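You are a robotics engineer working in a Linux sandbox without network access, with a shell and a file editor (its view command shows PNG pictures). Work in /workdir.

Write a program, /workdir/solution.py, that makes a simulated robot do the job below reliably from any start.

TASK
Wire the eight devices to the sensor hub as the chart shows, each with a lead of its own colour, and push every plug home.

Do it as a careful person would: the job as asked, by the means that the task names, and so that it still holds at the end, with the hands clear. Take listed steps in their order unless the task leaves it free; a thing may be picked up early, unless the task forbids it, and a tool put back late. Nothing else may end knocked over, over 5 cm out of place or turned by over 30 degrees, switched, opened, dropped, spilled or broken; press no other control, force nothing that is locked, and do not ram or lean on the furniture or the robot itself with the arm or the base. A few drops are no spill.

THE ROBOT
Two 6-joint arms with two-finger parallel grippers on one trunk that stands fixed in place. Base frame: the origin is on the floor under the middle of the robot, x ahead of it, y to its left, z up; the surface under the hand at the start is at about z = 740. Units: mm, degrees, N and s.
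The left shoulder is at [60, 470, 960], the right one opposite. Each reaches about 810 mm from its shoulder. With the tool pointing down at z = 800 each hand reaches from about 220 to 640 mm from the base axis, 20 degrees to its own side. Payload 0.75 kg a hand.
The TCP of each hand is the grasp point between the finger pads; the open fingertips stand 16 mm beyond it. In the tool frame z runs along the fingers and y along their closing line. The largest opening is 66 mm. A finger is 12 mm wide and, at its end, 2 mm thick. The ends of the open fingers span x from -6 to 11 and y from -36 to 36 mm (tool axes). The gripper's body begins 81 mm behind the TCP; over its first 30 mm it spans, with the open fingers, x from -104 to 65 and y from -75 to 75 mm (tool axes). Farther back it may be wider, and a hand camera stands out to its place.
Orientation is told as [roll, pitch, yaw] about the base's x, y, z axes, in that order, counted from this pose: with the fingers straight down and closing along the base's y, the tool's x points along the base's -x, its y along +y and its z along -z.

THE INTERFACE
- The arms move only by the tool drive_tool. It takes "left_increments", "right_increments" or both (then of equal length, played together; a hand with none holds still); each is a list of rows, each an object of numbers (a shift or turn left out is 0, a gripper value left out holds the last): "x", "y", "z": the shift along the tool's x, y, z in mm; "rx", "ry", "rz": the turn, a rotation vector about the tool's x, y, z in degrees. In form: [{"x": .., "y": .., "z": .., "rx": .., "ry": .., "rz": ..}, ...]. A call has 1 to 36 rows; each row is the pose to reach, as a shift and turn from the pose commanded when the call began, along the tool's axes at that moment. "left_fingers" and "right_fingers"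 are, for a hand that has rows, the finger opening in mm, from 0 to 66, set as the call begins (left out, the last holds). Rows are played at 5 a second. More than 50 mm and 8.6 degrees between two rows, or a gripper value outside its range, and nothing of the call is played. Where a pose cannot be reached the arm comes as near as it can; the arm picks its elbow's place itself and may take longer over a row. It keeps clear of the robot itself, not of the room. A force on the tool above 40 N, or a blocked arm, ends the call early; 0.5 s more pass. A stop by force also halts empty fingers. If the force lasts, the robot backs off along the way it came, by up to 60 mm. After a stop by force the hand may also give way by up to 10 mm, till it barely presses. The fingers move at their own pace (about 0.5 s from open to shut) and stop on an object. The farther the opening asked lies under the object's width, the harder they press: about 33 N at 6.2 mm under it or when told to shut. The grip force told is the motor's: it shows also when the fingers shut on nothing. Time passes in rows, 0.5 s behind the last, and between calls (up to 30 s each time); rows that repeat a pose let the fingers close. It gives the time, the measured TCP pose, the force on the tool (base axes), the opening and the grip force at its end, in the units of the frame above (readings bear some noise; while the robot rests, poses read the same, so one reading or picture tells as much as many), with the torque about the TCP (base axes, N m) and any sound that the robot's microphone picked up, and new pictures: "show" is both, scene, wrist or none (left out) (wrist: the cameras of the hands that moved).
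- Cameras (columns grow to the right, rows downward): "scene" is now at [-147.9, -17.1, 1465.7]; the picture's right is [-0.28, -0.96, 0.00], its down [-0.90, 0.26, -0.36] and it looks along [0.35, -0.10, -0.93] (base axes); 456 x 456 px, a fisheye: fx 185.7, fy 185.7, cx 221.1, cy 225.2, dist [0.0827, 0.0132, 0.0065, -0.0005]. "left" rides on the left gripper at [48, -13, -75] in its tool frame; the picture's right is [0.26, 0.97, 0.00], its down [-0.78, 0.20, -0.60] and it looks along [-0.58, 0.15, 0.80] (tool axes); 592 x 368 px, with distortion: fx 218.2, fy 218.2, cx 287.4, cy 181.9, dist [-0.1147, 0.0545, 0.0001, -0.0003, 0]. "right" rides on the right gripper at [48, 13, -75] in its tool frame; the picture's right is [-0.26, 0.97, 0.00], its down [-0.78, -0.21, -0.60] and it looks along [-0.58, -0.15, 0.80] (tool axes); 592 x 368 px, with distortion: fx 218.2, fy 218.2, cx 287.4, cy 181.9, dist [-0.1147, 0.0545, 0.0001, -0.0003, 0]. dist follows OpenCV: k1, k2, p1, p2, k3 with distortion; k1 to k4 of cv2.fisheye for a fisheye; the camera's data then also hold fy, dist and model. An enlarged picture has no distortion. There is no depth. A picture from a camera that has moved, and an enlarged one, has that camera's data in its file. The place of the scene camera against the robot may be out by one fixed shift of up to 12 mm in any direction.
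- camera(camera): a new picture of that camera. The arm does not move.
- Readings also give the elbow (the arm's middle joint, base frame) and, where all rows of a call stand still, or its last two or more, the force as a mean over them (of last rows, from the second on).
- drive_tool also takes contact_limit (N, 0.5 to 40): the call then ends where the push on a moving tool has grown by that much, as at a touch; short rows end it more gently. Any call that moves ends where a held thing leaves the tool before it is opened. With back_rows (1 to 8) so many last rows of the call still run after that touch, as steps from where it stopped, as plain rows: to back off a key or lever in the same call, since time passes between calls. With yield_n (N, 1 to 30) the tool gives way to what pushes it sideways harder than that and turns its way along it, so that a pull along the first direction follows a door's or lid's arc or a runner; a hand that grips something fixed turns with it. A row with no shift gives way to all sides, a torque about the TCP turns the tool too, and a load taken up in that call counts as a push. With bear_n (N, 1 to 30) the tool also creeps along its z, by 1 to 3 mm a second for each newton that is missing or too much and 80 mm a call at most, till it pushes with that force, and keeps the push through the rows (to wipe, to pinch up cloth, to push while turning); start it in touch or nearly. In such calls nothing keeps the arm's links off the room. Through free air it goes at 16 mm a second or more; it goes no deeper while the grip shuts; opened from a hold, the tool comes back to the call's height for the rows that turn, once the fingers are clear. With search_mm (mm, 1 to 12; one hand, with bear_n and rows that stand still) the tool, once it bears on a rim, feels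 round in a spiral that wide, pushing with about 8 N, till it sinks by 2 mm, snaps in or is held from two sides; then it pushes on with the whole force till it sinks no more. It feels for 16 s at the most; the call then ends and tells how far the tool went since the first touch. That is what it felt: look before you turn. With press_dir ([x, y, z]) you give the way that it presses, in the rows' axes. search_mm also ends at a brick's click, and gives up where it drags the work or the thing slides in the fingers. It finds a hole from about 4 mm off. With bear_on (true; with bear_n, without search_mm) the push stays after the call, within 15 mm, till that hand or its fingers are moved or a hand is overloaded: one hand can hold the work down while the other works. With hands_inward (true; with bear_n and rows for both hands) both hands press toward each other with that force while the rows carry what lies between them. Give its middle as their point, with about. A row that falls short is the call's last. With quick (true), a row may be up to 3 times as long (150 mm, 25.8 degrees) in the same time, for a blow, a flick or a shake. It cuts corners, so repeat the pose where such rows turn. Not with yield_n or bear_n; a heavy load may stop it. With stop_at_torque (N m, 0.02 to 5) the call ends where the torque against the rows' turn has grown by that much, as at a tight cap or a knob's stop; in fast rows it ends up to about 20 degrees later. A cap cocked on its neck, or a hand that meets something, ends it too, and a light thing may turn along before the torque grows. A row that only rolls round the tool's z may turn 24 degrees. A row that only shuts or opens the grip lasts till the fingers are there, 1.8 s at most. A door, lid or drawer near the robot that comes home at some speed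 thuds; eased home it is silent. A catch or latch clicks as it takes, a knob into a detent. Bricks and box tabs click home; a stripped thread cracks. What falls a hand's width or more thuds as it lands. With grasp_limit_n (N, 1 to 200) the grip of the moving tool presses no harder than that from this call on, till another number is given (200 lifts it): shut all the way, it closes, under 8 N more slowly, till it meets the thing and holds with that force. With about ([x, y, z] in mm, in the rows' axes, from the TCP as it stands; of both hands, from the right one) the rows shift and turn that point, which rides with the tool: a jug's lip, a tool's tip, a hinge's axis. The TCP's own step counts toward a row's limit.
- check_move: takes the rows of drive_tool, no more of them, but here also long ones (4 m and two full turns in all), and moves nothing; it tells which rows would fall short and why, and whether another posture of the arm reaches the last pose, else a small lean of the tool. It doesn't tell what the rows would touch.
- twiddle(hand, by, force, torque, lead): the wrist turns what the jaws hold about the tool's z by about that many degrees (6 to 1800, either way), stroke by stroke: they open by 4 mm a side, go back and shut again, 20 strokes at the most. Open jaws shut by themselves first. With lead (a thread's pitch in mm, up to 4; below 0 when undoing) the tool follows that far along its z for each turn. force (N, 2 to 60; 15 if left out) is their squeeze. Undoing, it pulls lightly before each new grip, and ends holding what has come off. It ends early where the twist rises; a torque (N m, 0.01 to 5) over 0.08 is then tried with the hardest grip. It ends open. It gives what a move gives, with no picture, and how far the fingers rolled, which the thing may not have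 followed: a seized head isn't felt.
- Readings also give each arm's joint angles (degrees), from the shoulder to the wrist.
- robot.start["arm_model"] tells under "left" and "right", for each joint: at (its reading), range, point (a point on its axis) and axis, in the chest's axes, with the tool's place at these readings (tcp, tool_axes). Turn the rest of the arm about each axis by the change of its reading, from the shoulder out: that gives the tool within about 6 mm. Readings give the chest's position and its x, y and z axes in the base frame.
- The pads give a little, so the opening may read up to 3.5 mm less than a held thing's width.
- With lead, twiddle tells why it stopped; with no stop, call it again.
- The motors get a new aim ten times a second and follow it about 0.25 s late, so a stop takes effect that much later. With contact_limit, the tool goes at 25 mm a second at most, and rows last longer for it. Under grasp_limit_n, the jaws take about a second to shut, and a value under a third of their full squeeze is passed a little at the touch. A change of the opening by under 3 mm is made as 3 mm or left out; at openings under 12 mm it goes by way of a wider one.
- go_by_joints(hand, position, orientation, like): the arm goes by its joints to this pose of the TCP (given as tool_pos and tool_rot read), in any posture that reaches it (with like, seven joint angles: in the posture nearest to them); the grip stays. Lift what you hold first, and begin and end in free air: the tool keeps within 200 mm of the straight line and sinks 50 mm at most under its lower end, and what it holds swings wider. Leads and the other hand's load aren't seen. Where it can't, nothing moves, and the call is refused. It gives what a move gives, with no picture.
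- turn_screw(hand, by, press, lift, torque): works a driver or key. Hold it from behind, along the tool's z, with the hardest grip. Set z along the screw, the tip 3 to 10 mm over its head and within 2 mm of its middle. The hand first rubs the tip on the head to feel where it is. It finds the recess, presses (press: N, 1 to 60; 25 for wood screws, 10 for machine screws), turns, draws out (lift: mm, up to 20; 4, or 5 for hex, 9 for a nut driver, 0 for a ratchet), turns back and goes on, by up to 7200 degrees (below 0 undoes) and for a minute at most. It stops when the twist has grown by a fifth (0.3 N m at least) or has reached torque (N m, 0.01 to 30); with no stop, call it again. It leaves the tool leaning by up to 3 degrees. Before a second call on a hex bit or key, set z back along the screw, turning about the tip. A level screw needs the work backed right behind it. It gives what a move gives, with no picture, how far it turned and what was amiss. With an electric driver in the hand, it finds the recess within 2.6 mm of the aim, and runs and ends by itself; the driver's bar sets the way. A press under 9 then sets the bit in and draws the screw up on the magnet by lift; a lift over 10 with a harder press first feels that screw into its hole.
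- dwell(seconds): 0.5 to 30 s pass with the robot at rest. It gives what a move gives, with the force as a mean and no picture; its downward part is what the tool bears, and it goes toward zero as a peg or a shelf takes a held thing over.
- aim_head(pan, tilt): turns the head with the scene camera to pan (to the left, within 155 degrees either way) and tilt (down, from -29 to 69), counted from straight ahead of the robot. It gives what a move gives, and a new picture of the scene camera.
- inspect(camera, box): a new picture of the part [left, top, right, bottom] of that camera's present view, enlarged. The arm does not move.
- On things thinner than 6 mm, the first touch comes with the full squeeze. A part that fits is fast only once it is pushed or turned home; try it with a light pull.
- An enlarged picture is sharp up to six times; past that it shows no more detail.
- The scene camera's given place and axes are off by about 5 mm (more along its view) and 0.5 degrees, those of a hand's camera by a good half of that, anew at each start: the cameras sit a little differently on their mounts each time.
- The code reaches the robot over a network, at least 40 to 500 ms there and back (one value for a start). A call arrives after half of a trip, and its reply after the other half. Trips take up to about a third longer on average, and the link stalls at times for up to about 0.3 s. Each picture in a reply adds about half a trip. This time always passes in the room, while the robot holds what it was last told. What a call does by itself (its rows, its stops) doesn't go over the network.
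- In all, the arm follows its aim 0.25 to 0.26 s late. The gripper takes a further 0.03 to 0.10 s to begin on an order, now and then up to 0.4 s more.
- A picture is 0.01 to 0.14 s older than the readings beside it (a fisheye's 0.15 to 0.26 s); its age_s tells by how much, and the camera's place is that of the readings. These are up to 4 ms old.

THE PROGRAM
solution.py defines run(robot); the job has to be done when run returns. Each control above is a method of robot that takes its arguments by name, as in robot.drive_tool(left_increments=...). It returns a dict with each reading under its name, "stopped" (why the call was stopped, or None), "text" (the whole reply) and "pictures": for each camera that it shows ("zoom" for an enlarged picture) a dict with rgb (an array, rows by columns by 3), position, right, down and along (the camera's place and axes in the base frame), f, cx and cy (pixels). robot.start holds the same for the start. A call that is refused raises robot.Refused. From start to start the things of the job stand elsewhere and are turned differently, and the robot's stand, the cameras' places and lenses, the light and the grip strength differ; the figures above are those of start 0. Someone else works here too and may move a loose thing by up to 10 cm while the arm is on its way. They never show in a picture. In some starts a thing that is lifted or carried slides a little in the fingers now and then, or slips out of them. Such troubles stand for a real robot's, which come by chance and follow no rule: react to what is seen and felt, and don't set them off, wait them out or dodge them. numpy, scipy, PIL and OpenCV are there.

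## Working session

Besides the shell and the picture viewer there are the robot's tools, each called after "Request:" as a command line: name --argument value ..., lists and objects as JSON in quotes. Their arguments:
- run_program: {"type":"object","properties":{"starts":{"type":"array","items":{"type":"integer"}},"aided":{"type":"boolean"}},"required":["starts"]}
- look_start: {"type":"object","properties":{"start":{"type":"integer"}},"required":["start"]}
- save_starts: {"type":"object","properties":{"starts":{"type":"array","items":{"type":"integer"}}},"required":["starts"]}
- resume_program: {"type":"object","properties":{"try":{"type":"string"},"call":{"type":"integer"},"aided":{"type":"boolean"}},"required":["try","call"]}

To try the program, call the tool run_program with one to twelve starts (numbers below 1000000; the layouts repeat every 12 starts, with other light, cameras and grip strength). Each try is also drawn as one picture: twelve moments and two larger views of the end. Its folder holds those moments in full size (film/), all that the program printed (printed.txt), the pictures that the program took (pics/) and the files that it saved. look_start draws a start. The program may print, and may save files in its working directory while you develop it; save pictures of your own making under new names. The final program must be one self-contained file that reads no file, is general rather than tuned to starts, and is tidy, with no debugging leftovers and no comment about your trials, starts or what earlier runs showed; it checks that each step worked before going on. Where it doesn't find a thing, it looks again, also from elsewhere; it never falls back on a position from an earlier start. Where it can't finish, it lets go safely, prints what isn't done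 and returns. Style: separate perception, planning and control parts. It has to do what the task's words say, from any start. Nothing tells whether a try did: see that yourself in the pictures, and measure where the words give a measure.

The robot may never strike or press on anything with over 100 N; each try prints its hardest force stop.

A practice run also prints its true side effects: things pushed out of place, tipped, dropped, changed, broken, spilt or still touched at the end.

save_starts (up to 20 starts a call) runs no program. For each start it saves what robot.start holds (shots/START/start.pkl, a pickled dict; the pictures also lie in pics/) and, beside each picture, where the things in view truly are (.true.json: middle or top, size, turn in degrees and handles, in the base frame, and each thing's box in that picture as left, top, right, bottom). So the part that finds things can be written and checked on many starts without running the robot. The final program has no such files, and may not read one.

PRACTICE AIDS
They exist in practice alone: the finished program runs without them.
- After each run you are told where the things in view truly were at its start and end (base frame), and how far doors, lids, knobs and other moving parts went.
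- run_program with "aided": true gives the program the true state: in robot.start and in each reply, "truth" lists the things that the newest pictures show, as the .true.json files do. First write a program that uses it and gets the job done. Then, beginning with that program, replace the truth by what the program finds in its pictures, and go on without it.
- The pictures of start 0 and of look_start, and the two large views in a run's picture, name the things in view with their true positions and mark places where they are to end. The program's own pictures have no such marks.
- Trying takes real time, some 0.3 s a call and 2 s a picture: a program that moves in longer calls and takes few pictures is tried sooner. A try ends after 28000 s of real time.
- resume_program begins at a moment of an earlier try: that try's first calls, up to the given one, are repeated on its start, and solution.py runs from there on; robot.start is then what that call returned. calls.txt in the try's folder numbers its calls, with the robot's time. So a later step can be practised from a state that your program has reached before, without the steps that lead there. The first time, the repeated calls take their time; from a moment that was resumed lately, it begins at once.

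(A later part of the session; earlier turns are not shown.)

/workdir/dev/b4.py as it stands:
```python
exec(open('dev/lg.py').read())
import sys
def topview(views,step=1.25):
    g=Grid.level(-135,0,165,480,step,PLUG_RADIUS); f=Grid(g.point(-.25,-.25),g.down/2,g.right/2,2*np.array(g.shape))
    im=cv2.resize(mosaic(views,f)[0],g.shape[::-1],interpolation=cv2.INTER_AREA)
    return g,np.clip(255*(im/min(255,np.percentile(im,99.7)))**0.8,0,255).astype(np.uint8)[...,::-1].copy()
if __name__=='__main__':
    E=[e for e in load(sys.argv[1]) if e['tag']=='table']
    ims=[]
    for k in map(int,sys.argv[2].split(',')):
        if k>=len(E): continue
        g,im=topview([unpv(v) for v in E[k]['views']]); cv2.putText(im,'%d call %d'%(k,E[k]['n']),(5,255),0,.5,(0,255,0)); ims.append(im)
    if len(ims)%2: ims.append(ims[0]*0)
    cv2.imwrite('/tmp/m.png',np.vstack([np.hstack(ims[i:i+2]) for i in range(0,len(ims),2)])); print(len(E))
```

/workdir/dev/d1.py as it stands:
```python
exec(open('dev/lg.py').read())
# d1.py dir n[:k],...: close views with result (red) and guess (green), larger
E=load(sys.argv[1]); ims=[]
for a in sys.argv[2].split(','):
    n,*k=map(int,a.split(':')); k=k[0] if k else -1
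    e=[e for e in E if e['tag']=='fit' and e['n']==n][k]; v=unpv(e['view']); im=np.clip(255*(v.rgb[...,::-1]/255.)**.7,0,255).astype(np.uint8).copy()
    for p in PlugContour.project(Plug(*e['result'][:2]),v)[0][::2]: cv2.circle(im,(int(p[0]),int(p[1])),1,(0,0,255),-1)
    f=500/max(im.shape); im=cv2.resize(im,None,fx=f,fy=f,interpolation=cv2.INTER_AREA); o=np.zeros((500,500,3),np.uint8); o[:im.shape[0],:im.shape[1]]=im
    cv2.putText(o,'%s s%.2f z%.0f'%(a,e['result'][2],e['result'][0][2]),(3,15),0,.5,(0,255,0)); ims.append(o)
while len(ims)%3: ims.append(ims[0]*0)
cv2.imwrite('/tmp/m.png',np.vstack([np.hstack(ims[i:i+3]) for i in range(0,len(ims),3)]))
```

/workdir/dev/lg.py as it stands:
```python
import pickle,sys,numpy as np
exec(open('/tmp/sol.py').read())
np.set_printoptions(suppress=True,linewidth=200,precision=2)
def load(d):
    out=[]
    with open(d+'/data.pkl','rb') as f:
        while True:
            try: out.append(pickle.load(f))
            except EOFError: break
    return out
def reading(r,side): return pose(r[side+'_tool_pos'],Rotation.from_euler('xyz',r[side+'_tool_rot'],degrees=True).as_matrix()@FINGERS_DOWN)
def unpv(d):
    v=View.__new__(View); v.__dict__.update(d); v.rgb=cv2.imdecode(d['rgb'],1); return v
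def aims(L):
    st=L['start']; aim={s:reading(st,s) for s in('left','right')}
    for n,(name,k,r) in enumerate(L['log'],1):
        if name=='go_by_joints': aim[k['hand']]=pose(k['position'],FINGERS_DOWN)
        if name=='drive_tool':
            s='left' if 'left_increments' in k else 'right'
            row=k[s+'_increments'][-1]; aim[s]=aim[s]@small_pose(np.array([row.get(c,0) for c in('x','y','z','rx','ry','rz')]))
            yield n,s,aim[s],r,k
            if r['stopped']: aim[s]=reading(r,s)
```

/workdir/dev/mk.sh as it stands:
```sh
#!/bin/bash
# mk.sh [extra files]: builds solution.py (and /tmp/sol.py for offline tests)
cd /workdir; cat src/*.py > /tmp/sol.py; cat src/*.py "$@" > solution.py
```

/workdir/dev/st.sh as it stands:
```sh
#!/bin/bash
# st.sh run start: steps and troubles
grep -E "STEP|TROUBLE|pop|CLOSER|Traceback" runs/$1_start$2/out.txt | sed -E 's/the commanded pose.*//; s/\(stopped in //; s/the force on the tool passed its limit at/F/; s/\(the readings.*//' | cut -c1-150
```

```bash
cd /workdir; for s in 26 27 30 32; do echo "=== $s"; dev/st.sh 018 $s | sed -E 's/ s[01]\.[0-9]+//g; s/,7 h/ h/g; s/ cost.*//; s/hazard/hz/; s/STEP //' | cut -d' ' -f1,3- | awk '{printf "%s\n",$0}' | tail -n +11; done | cut -c1-100
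```

```text
=== 26
208 3 left (-170,108 h-52) -> (-110,236 h-7) spot 0 lean 10 roll 0/0 hz 0.0
224 6 right (-122,-202 h-1) -> (-90,-272 h-21) spot 0 lean 10 roll 0/0 hz 0.0
240 4 left (-74,130 h31) -> 195.0 spot 0 lean 25 roll 0/0 hz 0.0
264 4 left (-32,104 h-10) -> 126.0 spot 0 lean 28 roll 0/0 hz 0.0
287 5 right (-105,-79 h22) -> -195.0 spot 0 lean 25 roll 0/0 hz 0.0
309 5 right (-111,-34 h42) -> 54.0 spot 0 lean 25 roll 0/35 hz 0.0
334 6 right (-78,-250 h-18) -> (-90,-236 h-16) spot -44 lean 10 roll 0/0 hz 0.0
350 6 right (-86,-235 h-11) -> -126.0 spot 0 lean 25 roll 0/0 hz 0.0
373 6 right (-75,-290 h-30) -> -265.0 spot 0 lean 25 roll 0/0 hz 0.1
396 3 left (-108,234 h-2) -> -18.0 spot 0 lean 28 roll 0/-35 hz 0.0
421 3 left (-72,276 h49) -> 265.0 spot 0 lean 25 roll 0/0 hz 0.0
444 7 right (-116,-308 h2) -> -54.0 spot 0 lean 16 roll 0/16 hz 0.0
467 7 right (-68,-361 h-50) -> -335.0 spot 0 lean 25 roll 0/0 hz 0.0
548 2 left (-129,338 h70) -> 18.0 spot 0 lean 28 roll 0/-29 hz 3.9
552 TROUBLE the fingers landed on something
559 2 left (-129,338 h70) -> 18.0 spot 0 lean 28 roll 0/-29 hz 5.8
581 2 left (-102,317 h71) -> 335.0 spot 0 lean 25 roll 0/0 hz 0.0
604 1 left (-90,382 h20) -> (-100,368 h14) spot -44 lean 10 roll 0/0 hz 0.0
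620 1 left (-96,365 h11) -> 90.0 spot 0 lean 28 roll 0/-8 hz 0.0
642 1 left (-70,389 h61) -> 405.0 spot 0 lean 25 roll 0/0 hz 0.0
664 8 right (-184,-426 h-101) -> -90.0 spot 0 lean 25 roll 0/0 hz 0.0
687 8 right (-116,-138 h9) -> (-130,-412 h-35) spot -91 lean 10 roll 0/0 hz 0.0
695    ! ['heard: pop'] None
700    ! ['heard: pop'] None
703 8 right (-117,-306 h-89) -> (-80,-436 h-35) spot -91 lean 10 roll 0/0 hz 0.0
719 6 right (-138,-284 h41) -> (-90,-236 h35) spot -22 lean 10 roll 0/0 hz 0.0
735 6 right (-88,-238 h12) -> -126.0 spot 0 lean 22 roll 0/0 hz 0.0
759 6 right (-110,-350 h-40) -> (-80,-256 h-19) spot -44 lean 10 roll 0/0 hz 0.3
775 6 right (-81,-254 h-20) -> -265.0 spot 0 lean 25 roll 0/0 hz 0.0
798 8 right (-98,-412 h-100) -> -405.0 spot 0 lean 22 roll 0/0 hz 0.0
845 TROUBLE a plug has turned in the fingers
855 8 right (-94,-415 h-81) -> -405.0 spot 0 lean 22 roll 0/0 hz 2.3
=== 27
214 4 left (-52,6 h-41) -> 126.0 spot 0 lean 32 roll 0/0 hz 0.0
236 5 right (-138,-85 h-11) -> -195.0 spot 0 lean 25 roll 0/0 hz 0.0
260 5 right (-94,-40 h50) -> 54.0 spot 0 lean 25 roll 0/35 hz 0.0
281 6 right (-75,-228 h-11) -> -126.0 spot 0 lean 25 roll 0/0 hz 0.0
311 6 right (-64,-274 h-21) -> -265.0 spot 0 lean 25 roll 0/0 hz 0.0
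336 3 left (-82,246 h10) -> (-90,232 h8) spot -55 lean 10 roll 0/0 hz 0.0
352 1 left (-82,384 h-31) -> (-100,412 h-32) spot 0 lean 10 roll 0/0 hz 0.0
368 3 left (-92,239 h17) -> (-80,228 h7) spot -43 lean 10 roll 0/0 hz 0.0
384 3 left (-80,227 h10) -> -18.0 spot 0 lean 28 roll 0/-35 hz 2.2
407 3 left (-98,251 h40) -> 265.0 spot 0 lean 25 roll 0/0 hz 0.0
432 7 right (-100,-334 h-52) -> -54.0 spot 0 lean 25 roll 0/8 hz 2.8
455 7 right (-122,-332 h-71) -> -335.0 spot 0 lean 25 roll 0/0 hz 0.0
478 2 left (-70,308 h1) -> 18.0 spot 0 lean 25 roll 0/-35 hz 0.0
499 2 left (-60,320 h51) -> 335.0 spot 0 lean 25 roll 0/0 hz 0.0
521 8 right (-75,-396 h1) -> -90.0 spot 0 lean 16 roll 0/8 hz 0.0
545 8 right (-46,-390 h-61) -> -405.0 spot 0 lean 19 roll 0/0 hz 0.0
548 TROUBLE the right arm was stopped row 3 (right hand): F 40 N 
556 8 right (-46,-390 h-61) -> -405.0 spot 0 lean 19 roll 0/0 hz 2.0
560 TROUBLE the right arm was stopped row 2 (right hand): F 40 N 
568 8 right (-46,-390 h-61) -> (-110,-412 h-35) spot -9 lean 10 roll 0/0 hz 0.0
572 TROUBLE the right arm was stopped row 2 (right hand): F 48 N 
580 8 right (-46,-390 h-61) -> (-110,-412 h-35) spot 11 lean 18 roll 0/0 hz 0.0
584 TROUBLE the right arm was stopped row 2 (right hand): F 55 N 
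592 1 left (-96,416 h-29) -> 90.0 spot 0 lean 19 roll 0/-23 hz 0.0
616 1 left (-24,365 h57) -> (-110,412 h35) spot -44 lean 26 roll 0/0 hz 5.5
621 TROUBLE the fingers landed on something
628 1 left (-20,360 h51) -> (-110,412 h35) spot -56 lean 18 roll 0/0 hz 2.6
644 1 left (-110,410 h50) -> 405.0 spot 0 lean 25 roll 0/0 hz 0.0
669 8 right (-56,-330 h-48) -> (-120,-412 h-35) spot -22 lean 10 roll 0/0 hz 0.0
677 TROUBLE the right arm was stopped row 7 (right hand): F 40 N 
679    ! ['heard: pop'] None
688 8 right (-86,-319 h-59) -> (-120,-412 h-35) spot -22 lean 10 roll 0/0 hz 0.2
704 8 right (-130,-388 h-79) -> (-100,-412 h-35) spot -9 lean 10 roll 0/0 hz 0.3
720 7 right (-150,-400 h-59) -> -335.0 spot 0 lean 25 roll 0/0 hz 0.0
744 8 right (-111,-397 h-79) -> -405.0 spot 0 lean 22 roll 0/0 hz 0.0
=== 30
208 1 left (-111,374 h0) -> (-110,392 h5) spot 0 lean 10 roll 0/0 hz 0.0
224 3 left (-76,216 h20) -> (-90,236 h26) spot 0 lean 10 roll 0/0 hz 0.0
240 6 right (-82,-157 h-9) -> (-130,-272 h-35) spot 0 lean 10 roll 0/0 hz 0.0
256 6 right (-70,-114 h0) -> (-120,-236 h-35) spot 0 lean 10 roll 0/0 hz 0.0
272 4 left (-140,59 h-31) -> (-80,200 h7) spot -44 lean 10 roll 0/0 hz 0.0
288 3 left (-105,106 h-50) -> (-100,272 h12) spot 0 lean 10 roll 0/0 hz 0.0
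304 4 left (-135,53 h-51) -> 126.0 spot 0 lean 25 roll 0/-8 hz 0.0
327 4 left (-56,234 h30) -> 195.0 spot 0 lean 25 roll 0/0 hz 0.0
351 5 right (-68,-20 h11) -> -195.0 spot 0 lean 25 roll 0/0 hz 0.0
376 5 right (-62,23 h50) -> 54.0 spot 0 lean 25 roll 0/35 hz 0.0
399 6 right (-110,-242 h-31) -> -126.0 spot 0 lean 25 roll 0/0 hz 1.5
422 6 right (-52,-282 h-39) -> -265.0 spot 0 lean 25 roll 0/0 hz 0.0
444 3 left (-68,263 h59) -> -18.0 spot 0 lean 28 roll 0/-35 hz 4.0
472 3 left (-54,226 h70) -> (-90,272 h16) spot 11 lean 0 roll 0/0 hz 0.0
476 TROUBLE the fingers landed on something
483 3 left (-54,226 h70) -> (-90,272 h16) spot 11 lean 0 roll 0/0 hz 2.0
487 TROUBLE the fingers landed on something
494 3 left (-54,226 h70) -> (-90,272 h16) spot 0 lean 0 roll -8/0 hz 2.2
510 3 left (-45,170 h-1) -> (-90,272 h35) spot -71 lean 10 roll 0/0 hz 0.0
526 3 left (-74,276 h39) -> 265.0 spot 0 lean 25 roll 0/0 hz 0.0
549 7 right (-86,-343 h-29) -> -54.0 spot 0 lean 25 roll 0/8 hz 2.5
572 7 right (-162,-253 h-90) -> (-110,-340 h-35) spot 11 lean 0 roll 0/0 hz 0.0
588 7 right (-106,-331 h-72) -> -335.0 spot 0 lean 25 roll 0/0 hz 0.0
611 2 left (-106,302 h10) -> 18.0 spot 0 lean 25 roll 0/-35 hz 0.0
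632 2 left (-110,312 h71) -> 335.0 spot 0 lean 25 roll 0/0 hz 0.0
655 8 right (-100,-385 h-39) -> -90.0 spot 0 lean 25 roll 0/0 hz 0.8
677 8 right (-99,-392 h-69) -> -405.0 spot 0 lean 22 roll 0/0 hz 0.0
701 1 left (-111,394 h8) -> 90.0 spot 0 lean 28 roll 0/-16 hz 0.0
725 1 left (-135,377 h72) -> 405.0 spot 0 lean 25 roll 0/0 hz 0.0
=== 32
222 5 right (-150,-46 h-11) -> -195.0 spot 0 lean 25 roll 0/0 hz 0.0
245 5 right (-100,-1 h51) -> 54.0 spot 0 lean 25 roll 0/35 hz 0.0
270 6 right (-80,-236 h-30) -> -126.0 spot 0 lean 25 roll 0/0 hz 0.0
292 6 right (-78,-272 h-30) -> -265.0 spot 0 lean 25 roll 0/0 hz 0.0
316 3 left (-118,248 h20) -> (-80,252 h16) spot 11 lean 10 roll 0/0 hz 0.0
332 3 left (-81,252 h20) -> -18.0 spot 0 lean 28 roll 0/-35 hz 0.0
356 3 left (-110,268 h60) -> 265.0 spot 0 lean 25 roll 0/0 hz 0.0
379 7 right (-86,-304 h-29) -> -54.0 spot 0 lean 25 roll 0/8 hz 0.0
403 7 right (-80,-316 h-49) -> -335.0 spot 0 lean 25 roll 0/0 hz 0.0
426 2 left (-82,316 h1) -> (-100,304 h-1) spot -44 lean 10 roll 0/0 hz 0.0
442 2 left (-99,316 h9) -> 18.0 spot 0 lean 28 roll 0/-29 hz 2.6
467 2 left (-105,294 h50) -> 335.0 spot 0 lean 25 roll 0/0 hz 0.0
490 1 left (-96,389 h-19) -> 90.0 spot 0 lean 16 roll 0/-23 hz 0.0
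512 1 left (-56,374 h60) -> 405.0 spot 0 lean 19 roll -8/0 hz 0.1
537 8 right (-74,-392 h1) -> -90.0 spot 0 lean 16 roll 0/8 hz 0.0
560 8 right (-52,-397 h-60) -> -405.0 spot 0 lean 22 roll 0/0 hz 0.0
564 TROUBLE the right arm was stopped row 2 (right hand): F 48 N 
572 8 right (-52,-397 h-60) -> -405.0 spot 0 lean 22 roll 0/0 hz 2.0
576 TROUBLE the right arm was stopped row 2 (right hand): F 40 N 
584 8 right (-52,-397 h-60) -> (-110,-412 h-35) spot -9 lean 10 roll 0/0 hz 0.0
588 TROUBLE the right arm was stopped row 2 (right hand): F 49 N 
596 8 right (-52,-397 h-60) -> (-110,-412 h-35) spot 11 lean 18 roll 0/0 hz 0.0
599 TROUBLE the right arm was stopped row 3 (right hand): F 41 N 
607 8 right (-52,-397 h-60) -> (-110,-412 h-35) spot -22 lean 10 roll 0/0 hz 0.0
611 TROUBLE the right arm was stopped row 2 (right hand): F 56 N 
619 8 right (-52,-397 h-60) -> -405.0 spot 0 lean 22 roll 0/0 hz 4.0
623 TROUBLE the right arm was stopped row 2 (right hand): F 55 N 
631 8 right (-52,-397 h-60) -> (-110,-412 h-35) spot -9 lean 10 roll 0/0 hz 2.0
635 TROUBLE the right arm was stopped row 2 (right hand): F 47 N 
643 8 right (-52,-397 h-60) -> (-110,-412 h-35) spot 11 lean 18 roll 0/0 hz 2.0
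647 TROUBLE the right arm was stopped row 2 (right hand): F 66 N 
655 8 right (-52,-397 h-60) -> (-110,-412 h-35) spot -22 lean 10 roll 0/0 hz 2.0
659 TROUBLE the right arm was stopped row 2 (right hand): F 51 N 
667 8 right (-52,-397 h-60) -> (-110,-412 h-35) spot -44 lean 0 roll 8/0 hz 0.0
683 8 right (-141,-424 h-80) -> -405.0 spot 0 lean 22 roll 0/0 hz 0.0
```

```bash
cd /workdir; bash dev/mk.sh dev/rec.py; dev/st.sh 018 31 | sed -E 's/ s[01]\.[0-9]+//g; s/,7 h/ h/g; s/ spot.*//; s/STEP //' | cut -d' ' -f3- | head -20 | cat -n; python dev/b4.py runs/018_start31 0,4,8,12,13,14,16,18,21,24,27,31
```

```text
     1	8 right (-100,-390 h-8) -> (-100,-412 h-11)
     2	8 right (-88,-348 h-0) -> (-90,-376 h-9)
     3	2 left (-68,272 h-19) -> (-80,336 h2)
     4	2 left (-81,227 h-18) -> (-90,304 h9)
     5	7 right (-148,-294 h-1) -> (-100,-340 h-15)
     6	7 right (-98,-258 h11) -> (-100,-304 h-3)
     7	7 right (-82,-308 h1) -> (-90,-340 h-5)
     8	7 right (-84,-283 h0) -> (-90,-304 h-5)
     9	3 left (-60,166 h0) -> (-80,272 h30)
    10	3 left (-60,118 h1) -> (-80,236 h28)
    11	6 right (-124,-160 h-9) -> (-80,-272 h-30)
    12	6 right (-82,-127 h20) -> (-90,-236 h-14)
    13	4 left (-46,74 h-29) -> 195.0
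    14	4 left (-54,30 h-30) -> 126.0
    15	5 right (-78,-73 h-10) -> -195.0
    16	5 right (-46,-14 h40) -> 54.0
    17	6 right (-70,-232 h-10) -> -126.0
    18	6 right (-27,-274 h-21) -> -265.0
    19	3 left (-69,262 h30) -> (-80,236 h26)
    20	3 left (-74,246 h29) -> -18.0
32
```

View /tmp/m.png

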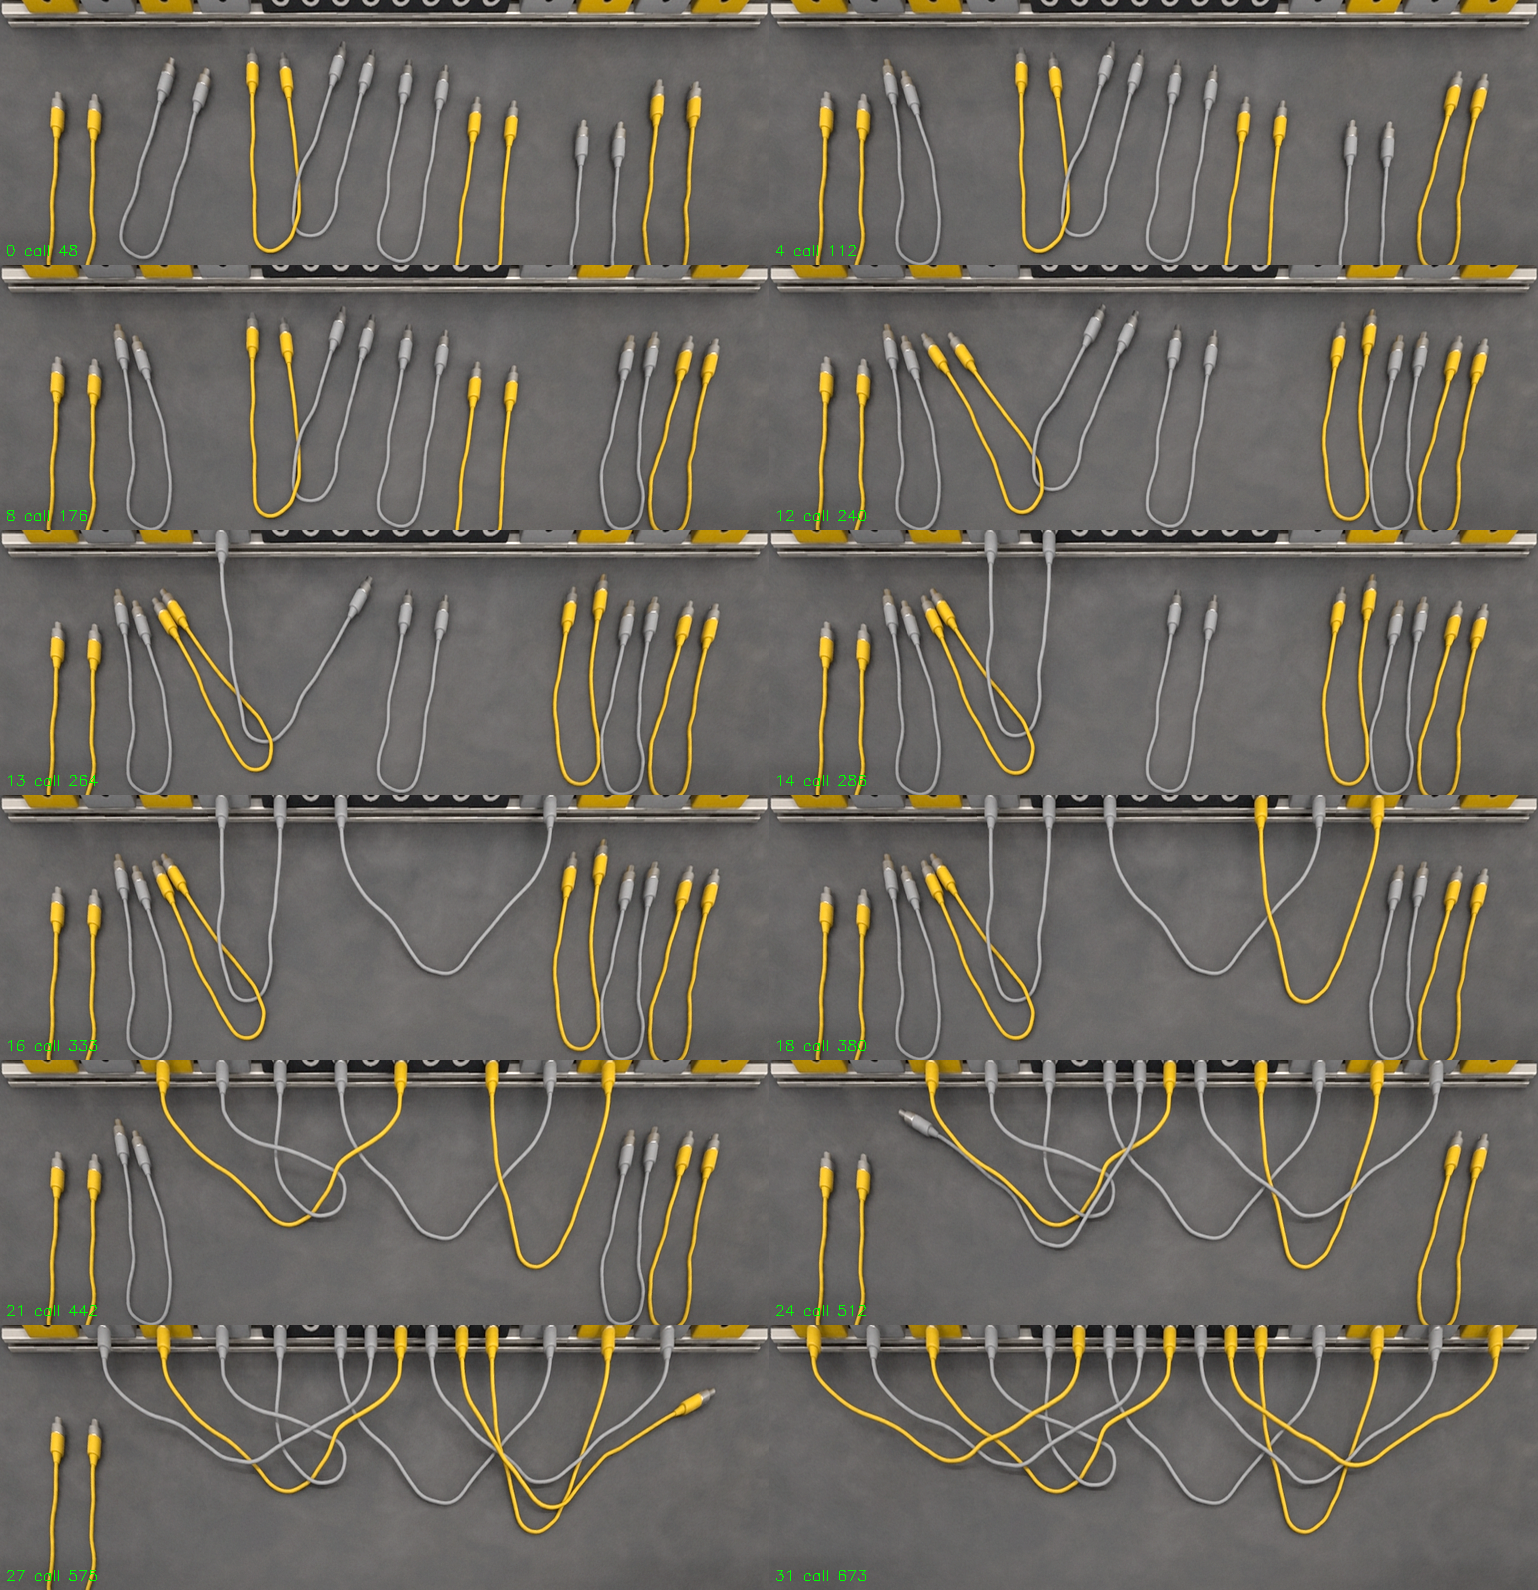

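```bash
cd /workdir; python dev/d2.py 018 28 30 32 33 | grep -v "^   " | awk '/==/{print;next} {n++; if ($14>2||$14<-2||$22>3||$22<-3||$25>1) print}' | cut -c1-140; grep -c "left the tool" runs/018_start*/out.txt; awk '$1>=638 && $1<=676' runs/018_start29/out.txt | grep -E "fit|hole|width"; python dev/d1.py runs/018_start29 640,647,654,666,687,813
```

```text
== start 28
314 l 195.0 h -20 lean 25 0/0 w 13.2 tabz 6.9 held dx 0.7 dy 2.2 dz 0.4 yaw 0.1 pitch 0.3 s0.67 tries 1 F 18 x 12.8
337 l 126.0 h -60 lean 25 0/0 w 13.2 tabz 7.2 held dx 0.6 dy 1.7 dz 0.1 yaw -0.5 pitch 0.8 s0.70 tries 1 F 18 x 12.5
360 r -195.0 h -0 lean 25 0/0 w 13.2 tabz 7.3 held dx -0.1 dy 0.6 dz -0.2 yaw -0.5 pitch 0.1 s0.67 tries 1 F 20 x 12.1
383 r 54.0 h 30 lean 28 0/35 w 13.4 tabz 6.8 held dx -0.9 dy 1.3 dz 0.5 yaw 0.1 pitch 0.3 s0.69 tries 1 F 20 x 11.4
407 r -126.0 h -22 lean 25 0/0 w 13.2 tabz 7.8 held dx 0.5 dy 0.5 dz 0.1 yaw -0.2 pitch 0.8 s0.69 tries 1 F 18 x 12.3
430 r -265.0 h -38 lean 25 0/0 w 13.4 tabz 8.1 held dx 1.1 dy 0.6 dz -0.7 yaw -0.9 pitch 1.1 s0.69 tries 1 F 18 x 10.7
469 l -18.0 h 2 lean 28 0/-35 w 13.2 tabz 7.4 held dx 0.1 dy 2.1 dz -0.2 yaw 0.1 pitch 0.0 s0.73 tries 1 F 18 x 11.8
491 l 265.0 h 50 lean 25 0/0 w 13.4 tabz 7.9 held dx -0.2 dy 1.9 dz -0.2 yaw -0.2 pitch 0.8 s0.70 tries 1 F 20 x 12.0
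514 r -54.0 h -22 lean 25 0/8 w 13.2 tabz 7.4 held dx -0.1 dy 0.8 dz 0.7 yaw 0.1 pitch 0.1 s0.75 tries 1 F 20 x 11.7
538 r -335.0 h -41 lean 25 0/0 w 13.2 tabz 7.4 held dx 1.2 dy 0.7 dz 0.1 yaw -0.7 pitch 0.3 s0.69 tries 1 F 22 x 12.8
562 r -90.0 h -19 lean 25 0/0 w 13.2 tabz 7.7 held dx 0.1 dy 0.6 dz 0.5 yaw -0.2 pitch 0.9 s0.78 tries 1 F 20 x 12.4
585 r -405.0 h -69 lean 22 0/0 w 13.4 tabz 7.6 held dx 0.8 dy 0.5 dz -0.2 yaw -0.4 pitch 1.4 s0.75 tries 1 F 20 x 12.1
608 l 90.0 h 30 lean 28 0/-8 w 13.2 tabz 7.7 held dx 0.4 dy 1.9 dz 0.3 yaw 0.7 pitch -0.4 s0.73 tries 1 F 18 x 12.4
630 l 405.0 h 69 lean 25 0/0 w 13.4 tabz 7.8 held dx 0.1 dy 2.0 dz -0.4 yaw 0.3 pitch -0.2 s0.75 tries 1 F 25 x 12.8
== start 30
304 l 126.0 h -51 lean 25 0/-8 w 13.4 tabz 7.4 held dx -0.6 dy 0.4 dz 0.4 yaw 0.2 pitch 3.5 s0.75 tries 1 F 18 x 10.2
327 l 195.0 h 30 lean 25 0/0 w 13.3 tabz 7.3 held dx 1.3 dy 0.6 dz 0.5 yaw 0.3 pitch 0.8 s0.69 tries 1 F 20 x 12.5
351 r -195.0 h 11 lean 25 0/0 w 13.5 tabz 7.7 held dx 0.6 dy 0.2 dz 0.9 yaw -0.2 pitch 0.9 s0.67 tries 1 F 25 x 12.3
376 r 54.0 h 50 lean 25 0/35 w 13.4 tabz 7.7 held dx 0.4 dy 0.9 dz 0.9 yaw -0.1 pitch -0.5 s0.73 tries 1 F 18 x 11.6
399 r -126.0 h -31 lean 25 0/0 w 13.3 tabz 8.7 held dx -0.1 dy 0.6 dz -0.7 yaw -0.2 pitch 0.7 s0.76 tries 1 F 18 x 12.3
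422 r -265.0 h -39 lean 25 0/0 w 13.4 tabz 8.4 held dx 1.3 dy -0.3 dz -0.5 yaw -0.4 pitch 0.9 s0.66 tries 1 F 18 x 13.0
444 l -18.0 h 59 lean 28 0/-35 w 13.4 tabz 8.2 held dx 1.6 dy 0.2 dz 0.2 yaw 0.2 pitch 0.4 s0.73 tries 2 F 14 x 11.9
526 l 265.0 h 39 lean 25 0/0 w 13.4 tabz 7.9 held dx -0.0 dy 0.3 dz -0.2 yaw 0.1 pitch 0.9 s0.73 tries 1 F 18 x 12.4
549 r -54.0 h -29 lean 25 0/8 w 13.3 tabz 7.9 held dx -0.2 dy 0.3 dz 1.0 yaw -0.7 pitch 0.8 s0.66 tries 1 F 18 x 11.8
588 r -335.0 h -72 lean 25 0/0 w 13.2 tabz 8.7 held dx -0.2 dy 0.6 dz 1.4 yaw -0.4 pitch 1.1 s0.66 tries 1 F 20 x 12.8
611 l 18.0 h 10 lean 25 0/-35 w 13.3 tabz 7.5 held dx 0.1 dy 0.8 dz 0.6 yaw 0.8 pitch -0.0 s0.77 tries 1 F 14 x 11.5
632 l 335.0 h 71 lean 25 0/0 w 13.4 tabz 7.8 held dx 0.5 dy 0.7 dz 0.3 yaw 0.7 pitch 0.5 s0.72 tries 1 F 18 x 13.0
655 r -90.0 h -39 lean 25 0/0 w 13.3 tabz 8.1 held dx 0.9 dy 0.3 dz 0.6 yaw -0.8 pitch 1.1 s0.67 tries 1 F 14 x 12.9
677 r -405.0 h -69 lean 22 0/0 w 13.4 tabz 7.9 held dx 0.9 dy 0.3 dz -0.2 yaw -0.9 pitch 0.8 s0.76 tries 1 F 22 x 13.1
701 l 90.0 h 8 lean 28 0/-16 w 13.4 tabz 8.0 held dx 0.2 dy 0.2 dz 1.4 yaw 0.3 pitch -0.1 s0.75 tries 1 F 20 x 11.7
725 l 405.0 h 72 lean 25 0/0 w 13.4 tabz 7.6 held dx 0.7 dy 0.0 dz -0.0 yaw 0.8 pitch 1.1 s0.75 tries 1 F 18 x 12.1
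== start 32
176 l 195.0 h -40 lean 25 0/0 w 13.6 tabz 7.7 held dx 0.2 dy 0.2 dz -0.6 yaw 0.3 pitch 0.5 s0.76 tries 1 F 18 x 10.8
199 l 126.0 h -52 lean 25 0/-8 w 13.4 tabz 7.4 held dx 0.2 dy 0.2 dz -0.2 yaw 0.0 pitch 0.4 s0.71 tries 1 F 18 x 11.8
222 r -195.0 h -11 lean 25 0/0 w 13.4 tabz 7.1 held dx 0.3 dy 0.4 dz 0.7 yaw 0.2 pitch 0.8 s0.78 tries 1 F 20 x 12.2
245 r 54.0 h 51 lean 25 0/35 w 13.6 tabz 6.9 held dx -0.2 dy 1.0 dz 0.8 yaw 0.2 pitch 0.0 s0.79 tries 1 F 22 x 12.0
270 r -126.0 h -30 lean 25 0/0 w 13.4 tabz 7.5 held dx 1.0 dy 0.4 dz -0.2 yaw -0.2 pitch 0.4 s0.76 tries 1 F 18 x 12.1
292 r -265.0 h -30 lean 25 0/0 w 13.6 tabz 7.4 held dx 0.8 dy 0.3 dz -0.2 yaw -0.1 pitch 0.4 s0.78 tries 1 F 20 x 11.8
332 l -18.0 h 20 lean 28 0/-35 w 13.2 tabz 8.2 held dx 0.1 dy -0.2 dz -0.4 yaw 1.3 pitch 0.2 s0.71 tries 1 F 20 x 10.9
356 l 265.0 h 60 lean 25 0/0 w 13.2 tabz 8.0 held dx 1.6 dy 0.5 dz -0.3 yaw 0.3 pitch 0.9 s0.69 tries 1 F 18 x 10.7
379 r -54.0 h -29 lean 25 0/8 w 13.6 tabz 7.0 held dx 0.3 dy 0.3 dz 0.2 yaw -0.4 pitch 0.6 s0.77 tries 1 F 20 x 12.1
403 r -335.0 h -49 lean 25 0/0 w 13.6 tabz 7.2 held dx -0.1 dy 0.5 dz -0.3 yaw -0.1 pitch 0.8 s0.80 tries 1 F 20 x 10.5
442 l 18.0 h 9 lean 28 0/-29 w 13.2 tabz 8.2 held dx 0.7 dy 0.1 dz 0.3 yaw 1.4 pitch 1.5 s0.66 tries 1 F 22 x 10.3
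467 l 335.0 h 50 lean 25 0/0 w 13.6 tabz 7.3 held dx 1.7 dy 0.2 dz -0.1 yaw -0.1 pitch 0.8 s0.71 tries 1 F 20 x 12.3
490 l 90.0 h -19 lean 16 0/-23 w 13.6 tabz 7.5 held dx 0.7 dy -0.1 dz -0.3 yaw 0.2 pitch 0.8 s0.73 tries 1 F 18 x 11.9
512 l 405.0 h 60 lean 19 -8/0 w 13.4 tabz 7.1 held dx -0.2 dy 0.1 dz 0.2 yaw 0.9 pitch 1.1 s0.70 tries 1 F 22 x 12.0
537 r -90.0 h 1 lean 16 0/8 w 13.4 tabz 6.5 held dx 0.4 dy 0.7 dz 0.5 yaw 0.1 pitch 0.9 s0.75 tries 1 F 20 x 11.8
683 r -405.0 h -80 lean 22 0/0 w 13.4 tabz 7.1 held dx 0.5 dy 0.1 dz -0.4 yaw -0.3 pitch 0.7 s0.65 tries 1 F 20 x 11.5
== start 33
292 l 195.0 h -42 lean 32 0/0 w 13.5 tabz 7.5 held dx -1.0 dy 0.7 dz -0.1 yaw 0.5 pitch 0.0 s0.69 tries 1 F 18 x 11.1
315 l 126.0 h -42 lean 25 0/-8 w 13.3 tabz 7.3 held dx -0.5 dy 0.5 dz -0.3 yaw 0.2 pitch -0.0 s0.78 tries 1 F 20 x 11.6
421 l -18.0 h 51 lean 28 0/-35 w 13.5 tabz 7.6 held dx -0.1 dy 0.4 dz -0.4 yaw 1.0 pitch 0.3 s0.80 tries 1 F 14 x 10.1
442 l 265.0 h 70 lean 25 0/0 w 13.3 tabz 7.6 held dx 0.7 dy 0.4 dz -0.3 yaw 0.3 pitch 0.9 s0.72 tries 2 F 25 x 13.5
574 l 18.0 h 21 lean 28 0/-29 w 13.3 tabz 7.7 held dx 0.7 dy 0.8 dz 0.5 yaw 0.5 pitch 0.3 s0.76 tries 2 F 20 x 11.1
605 l 335.0 h 60 lean 25 0/0 w 13.5 tabz 7.8 held dx 0.1 dy 0.1 dz 0.0 yaw 0.0 pitch 0.5 s0.71 tries 1 F 20 x 11.5
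664 r -90.0 h -29 lean 28 0/0 w 13.3 tabz 8.2 held dx 1.6 dy 0.8 dz -0.7 yaw 0.1 pitch 1.2 s0.76 tries 1 F 18 x 13.2
687 r -405.0 h -59 lean 22 0/0 w 13.3 tabz 8.0 held dx 0.6 dy 1.1 dz -0.3 yaw -0.2 pitch 1.3 s0.69 tries 1 F 20 x 11.2
runs/018_start26/out.txt:0
runs/018_start27/out.txt:0
runs/018_start28/out.txt:0
runs/018_start29/out.txt:2
runs/018_start30/out.txt:0
runs/018_start31/out.txt:0
runs/018_start32/out.txt:0
runs/018_start33/out.txt:0
640 1016s   fit [0.85 2.69 0.17] [ 0.46 -0.39  0.29] z 7.6 score 0.69
645 1023s   width 13.3
647 1027s   fit [ 0.25 -0.45  1.01] [-0.01  0.52  0.75] z 42.5 score 0.54
647 1027s   fit [ 4.68 -0.07  3.82] [ -1.02  -1.19 -10.68] z 45.3 score 0.55
647 1027s   hole [0.59 0.46] tip [-12.96  -1.39  -1.84]
654 1035s   fit [3.62 1.92 0.39] [-0.01 -0.29 -0.84] z 46.1 score 0.52
654 1035s   fit [5.28 1.88 0.43] [-0.06 -0.01  2.1 ] z 46.1 score 0.58
654 1035s   hole None tip [-2.76  0.26  5.41]
666 1051s   fit [ 0.77 -0.27 -0.28] [-0.02 -0.06 -1.58] z 42.8 score 0.65
666 1051s   hole [0.35 1.04] tip [-13.67  -0.76   0.01]
```

```bash
cd /workdir; python - <<'EOF'
exec(open('dev/lg.py').read())
E=load('runs/018_start29'); L=[e for e in E if e['tag']=='log'][0]
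for n in (411,412,413,414,415,416): print(n,L['log'][n-1][0],L['log'][n-1][2]['right_tool_pos'],L['log'][n-1][2]['right_ft_force'],L['log'][n-1][2]['right_gripper_width'],L['log'][n-1][2]['text'].split('\n')[0][:200], len(L['log'][n-1][1].get('right_increments',[])), {k:round(v,1) for k,v in L['log'][n-1][1].get('right_increments',[{}])[-1].items()})
print([e['n'] for e in E if e['tag']=='table'])
EOF
python dev/b4.py runs/018_start29 15,16,17,18,19,20,21,22,23,24,25,26
```

```text
411 drive_tool [509.1, 17.5, 795.4] [-28.0, -12.5, 3.7] 13.3 clock: 625.7 3 {'x': 0.8, 'y': 6.9, 'z': -1.0, 'rx': -0.6, 'ry': -0.2, 'rz': -0.5}
412 drive_tool [509.0, 17.6, 795.7] [1.8, 1.5, 3.0] 13.3 clock: 627.0 3 {'x': -0.8, 'y': 5.4, 'z': -1.4, 'rx': -0.5, 'ry': -0.3, 'rz': -0.3}
413 drive_tool [509.0, 17.3, 795.9] [5.8, 5.0, -7.8] 13.3 clock: 628.2 3 {'x': -10.4, 'y': 16.4, 'z': -13.9, 'rx': -1.7, 'ry': -1.4, 'rz': -0.4}
414 drive_tool [499.8, 16.7, 802.5] [-10.3, -11.0, 2.5] 0.0 clock: 629.3 17 {'x': 40.2, 'y': -90.5, 'z': -35.2, 'rx': 16.2, 'ry': 5.0, 'rz': -51.2}
415 drive_tool [504.7, 15.9, 804.9] [-2.5, -1.1, -5.9] 0.0 clock: 630.5 3 {'x': -10.4, 'y': 16.3, 'z': -13.2, 'rx': -1.7, 'ry': -1.4, 'rz': -0.4}
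416 drive_tool [505.1, 16.1, 805.8] [1.1, 0.9, -6.6] 22.0 clock: 632.0 3 {'x': 0.0, 'y': 0.0, 'z': 0.0, 'rx': 0.0, 'ry': 0.0, 'rz': 0.0}
[48, 64, 80, 96, 112, 128, 144, 160, 176, 192, 208, 231, 254, 317, 326, 381, 422, 438, 454, 463, 487, 503, 519, 538, 547, 563, 582, 606, 622, 638, 685, 694, 703, 719, 732, 748, 763, 788, 811, 820, 829, 838, 854, 865, 876]
45
```

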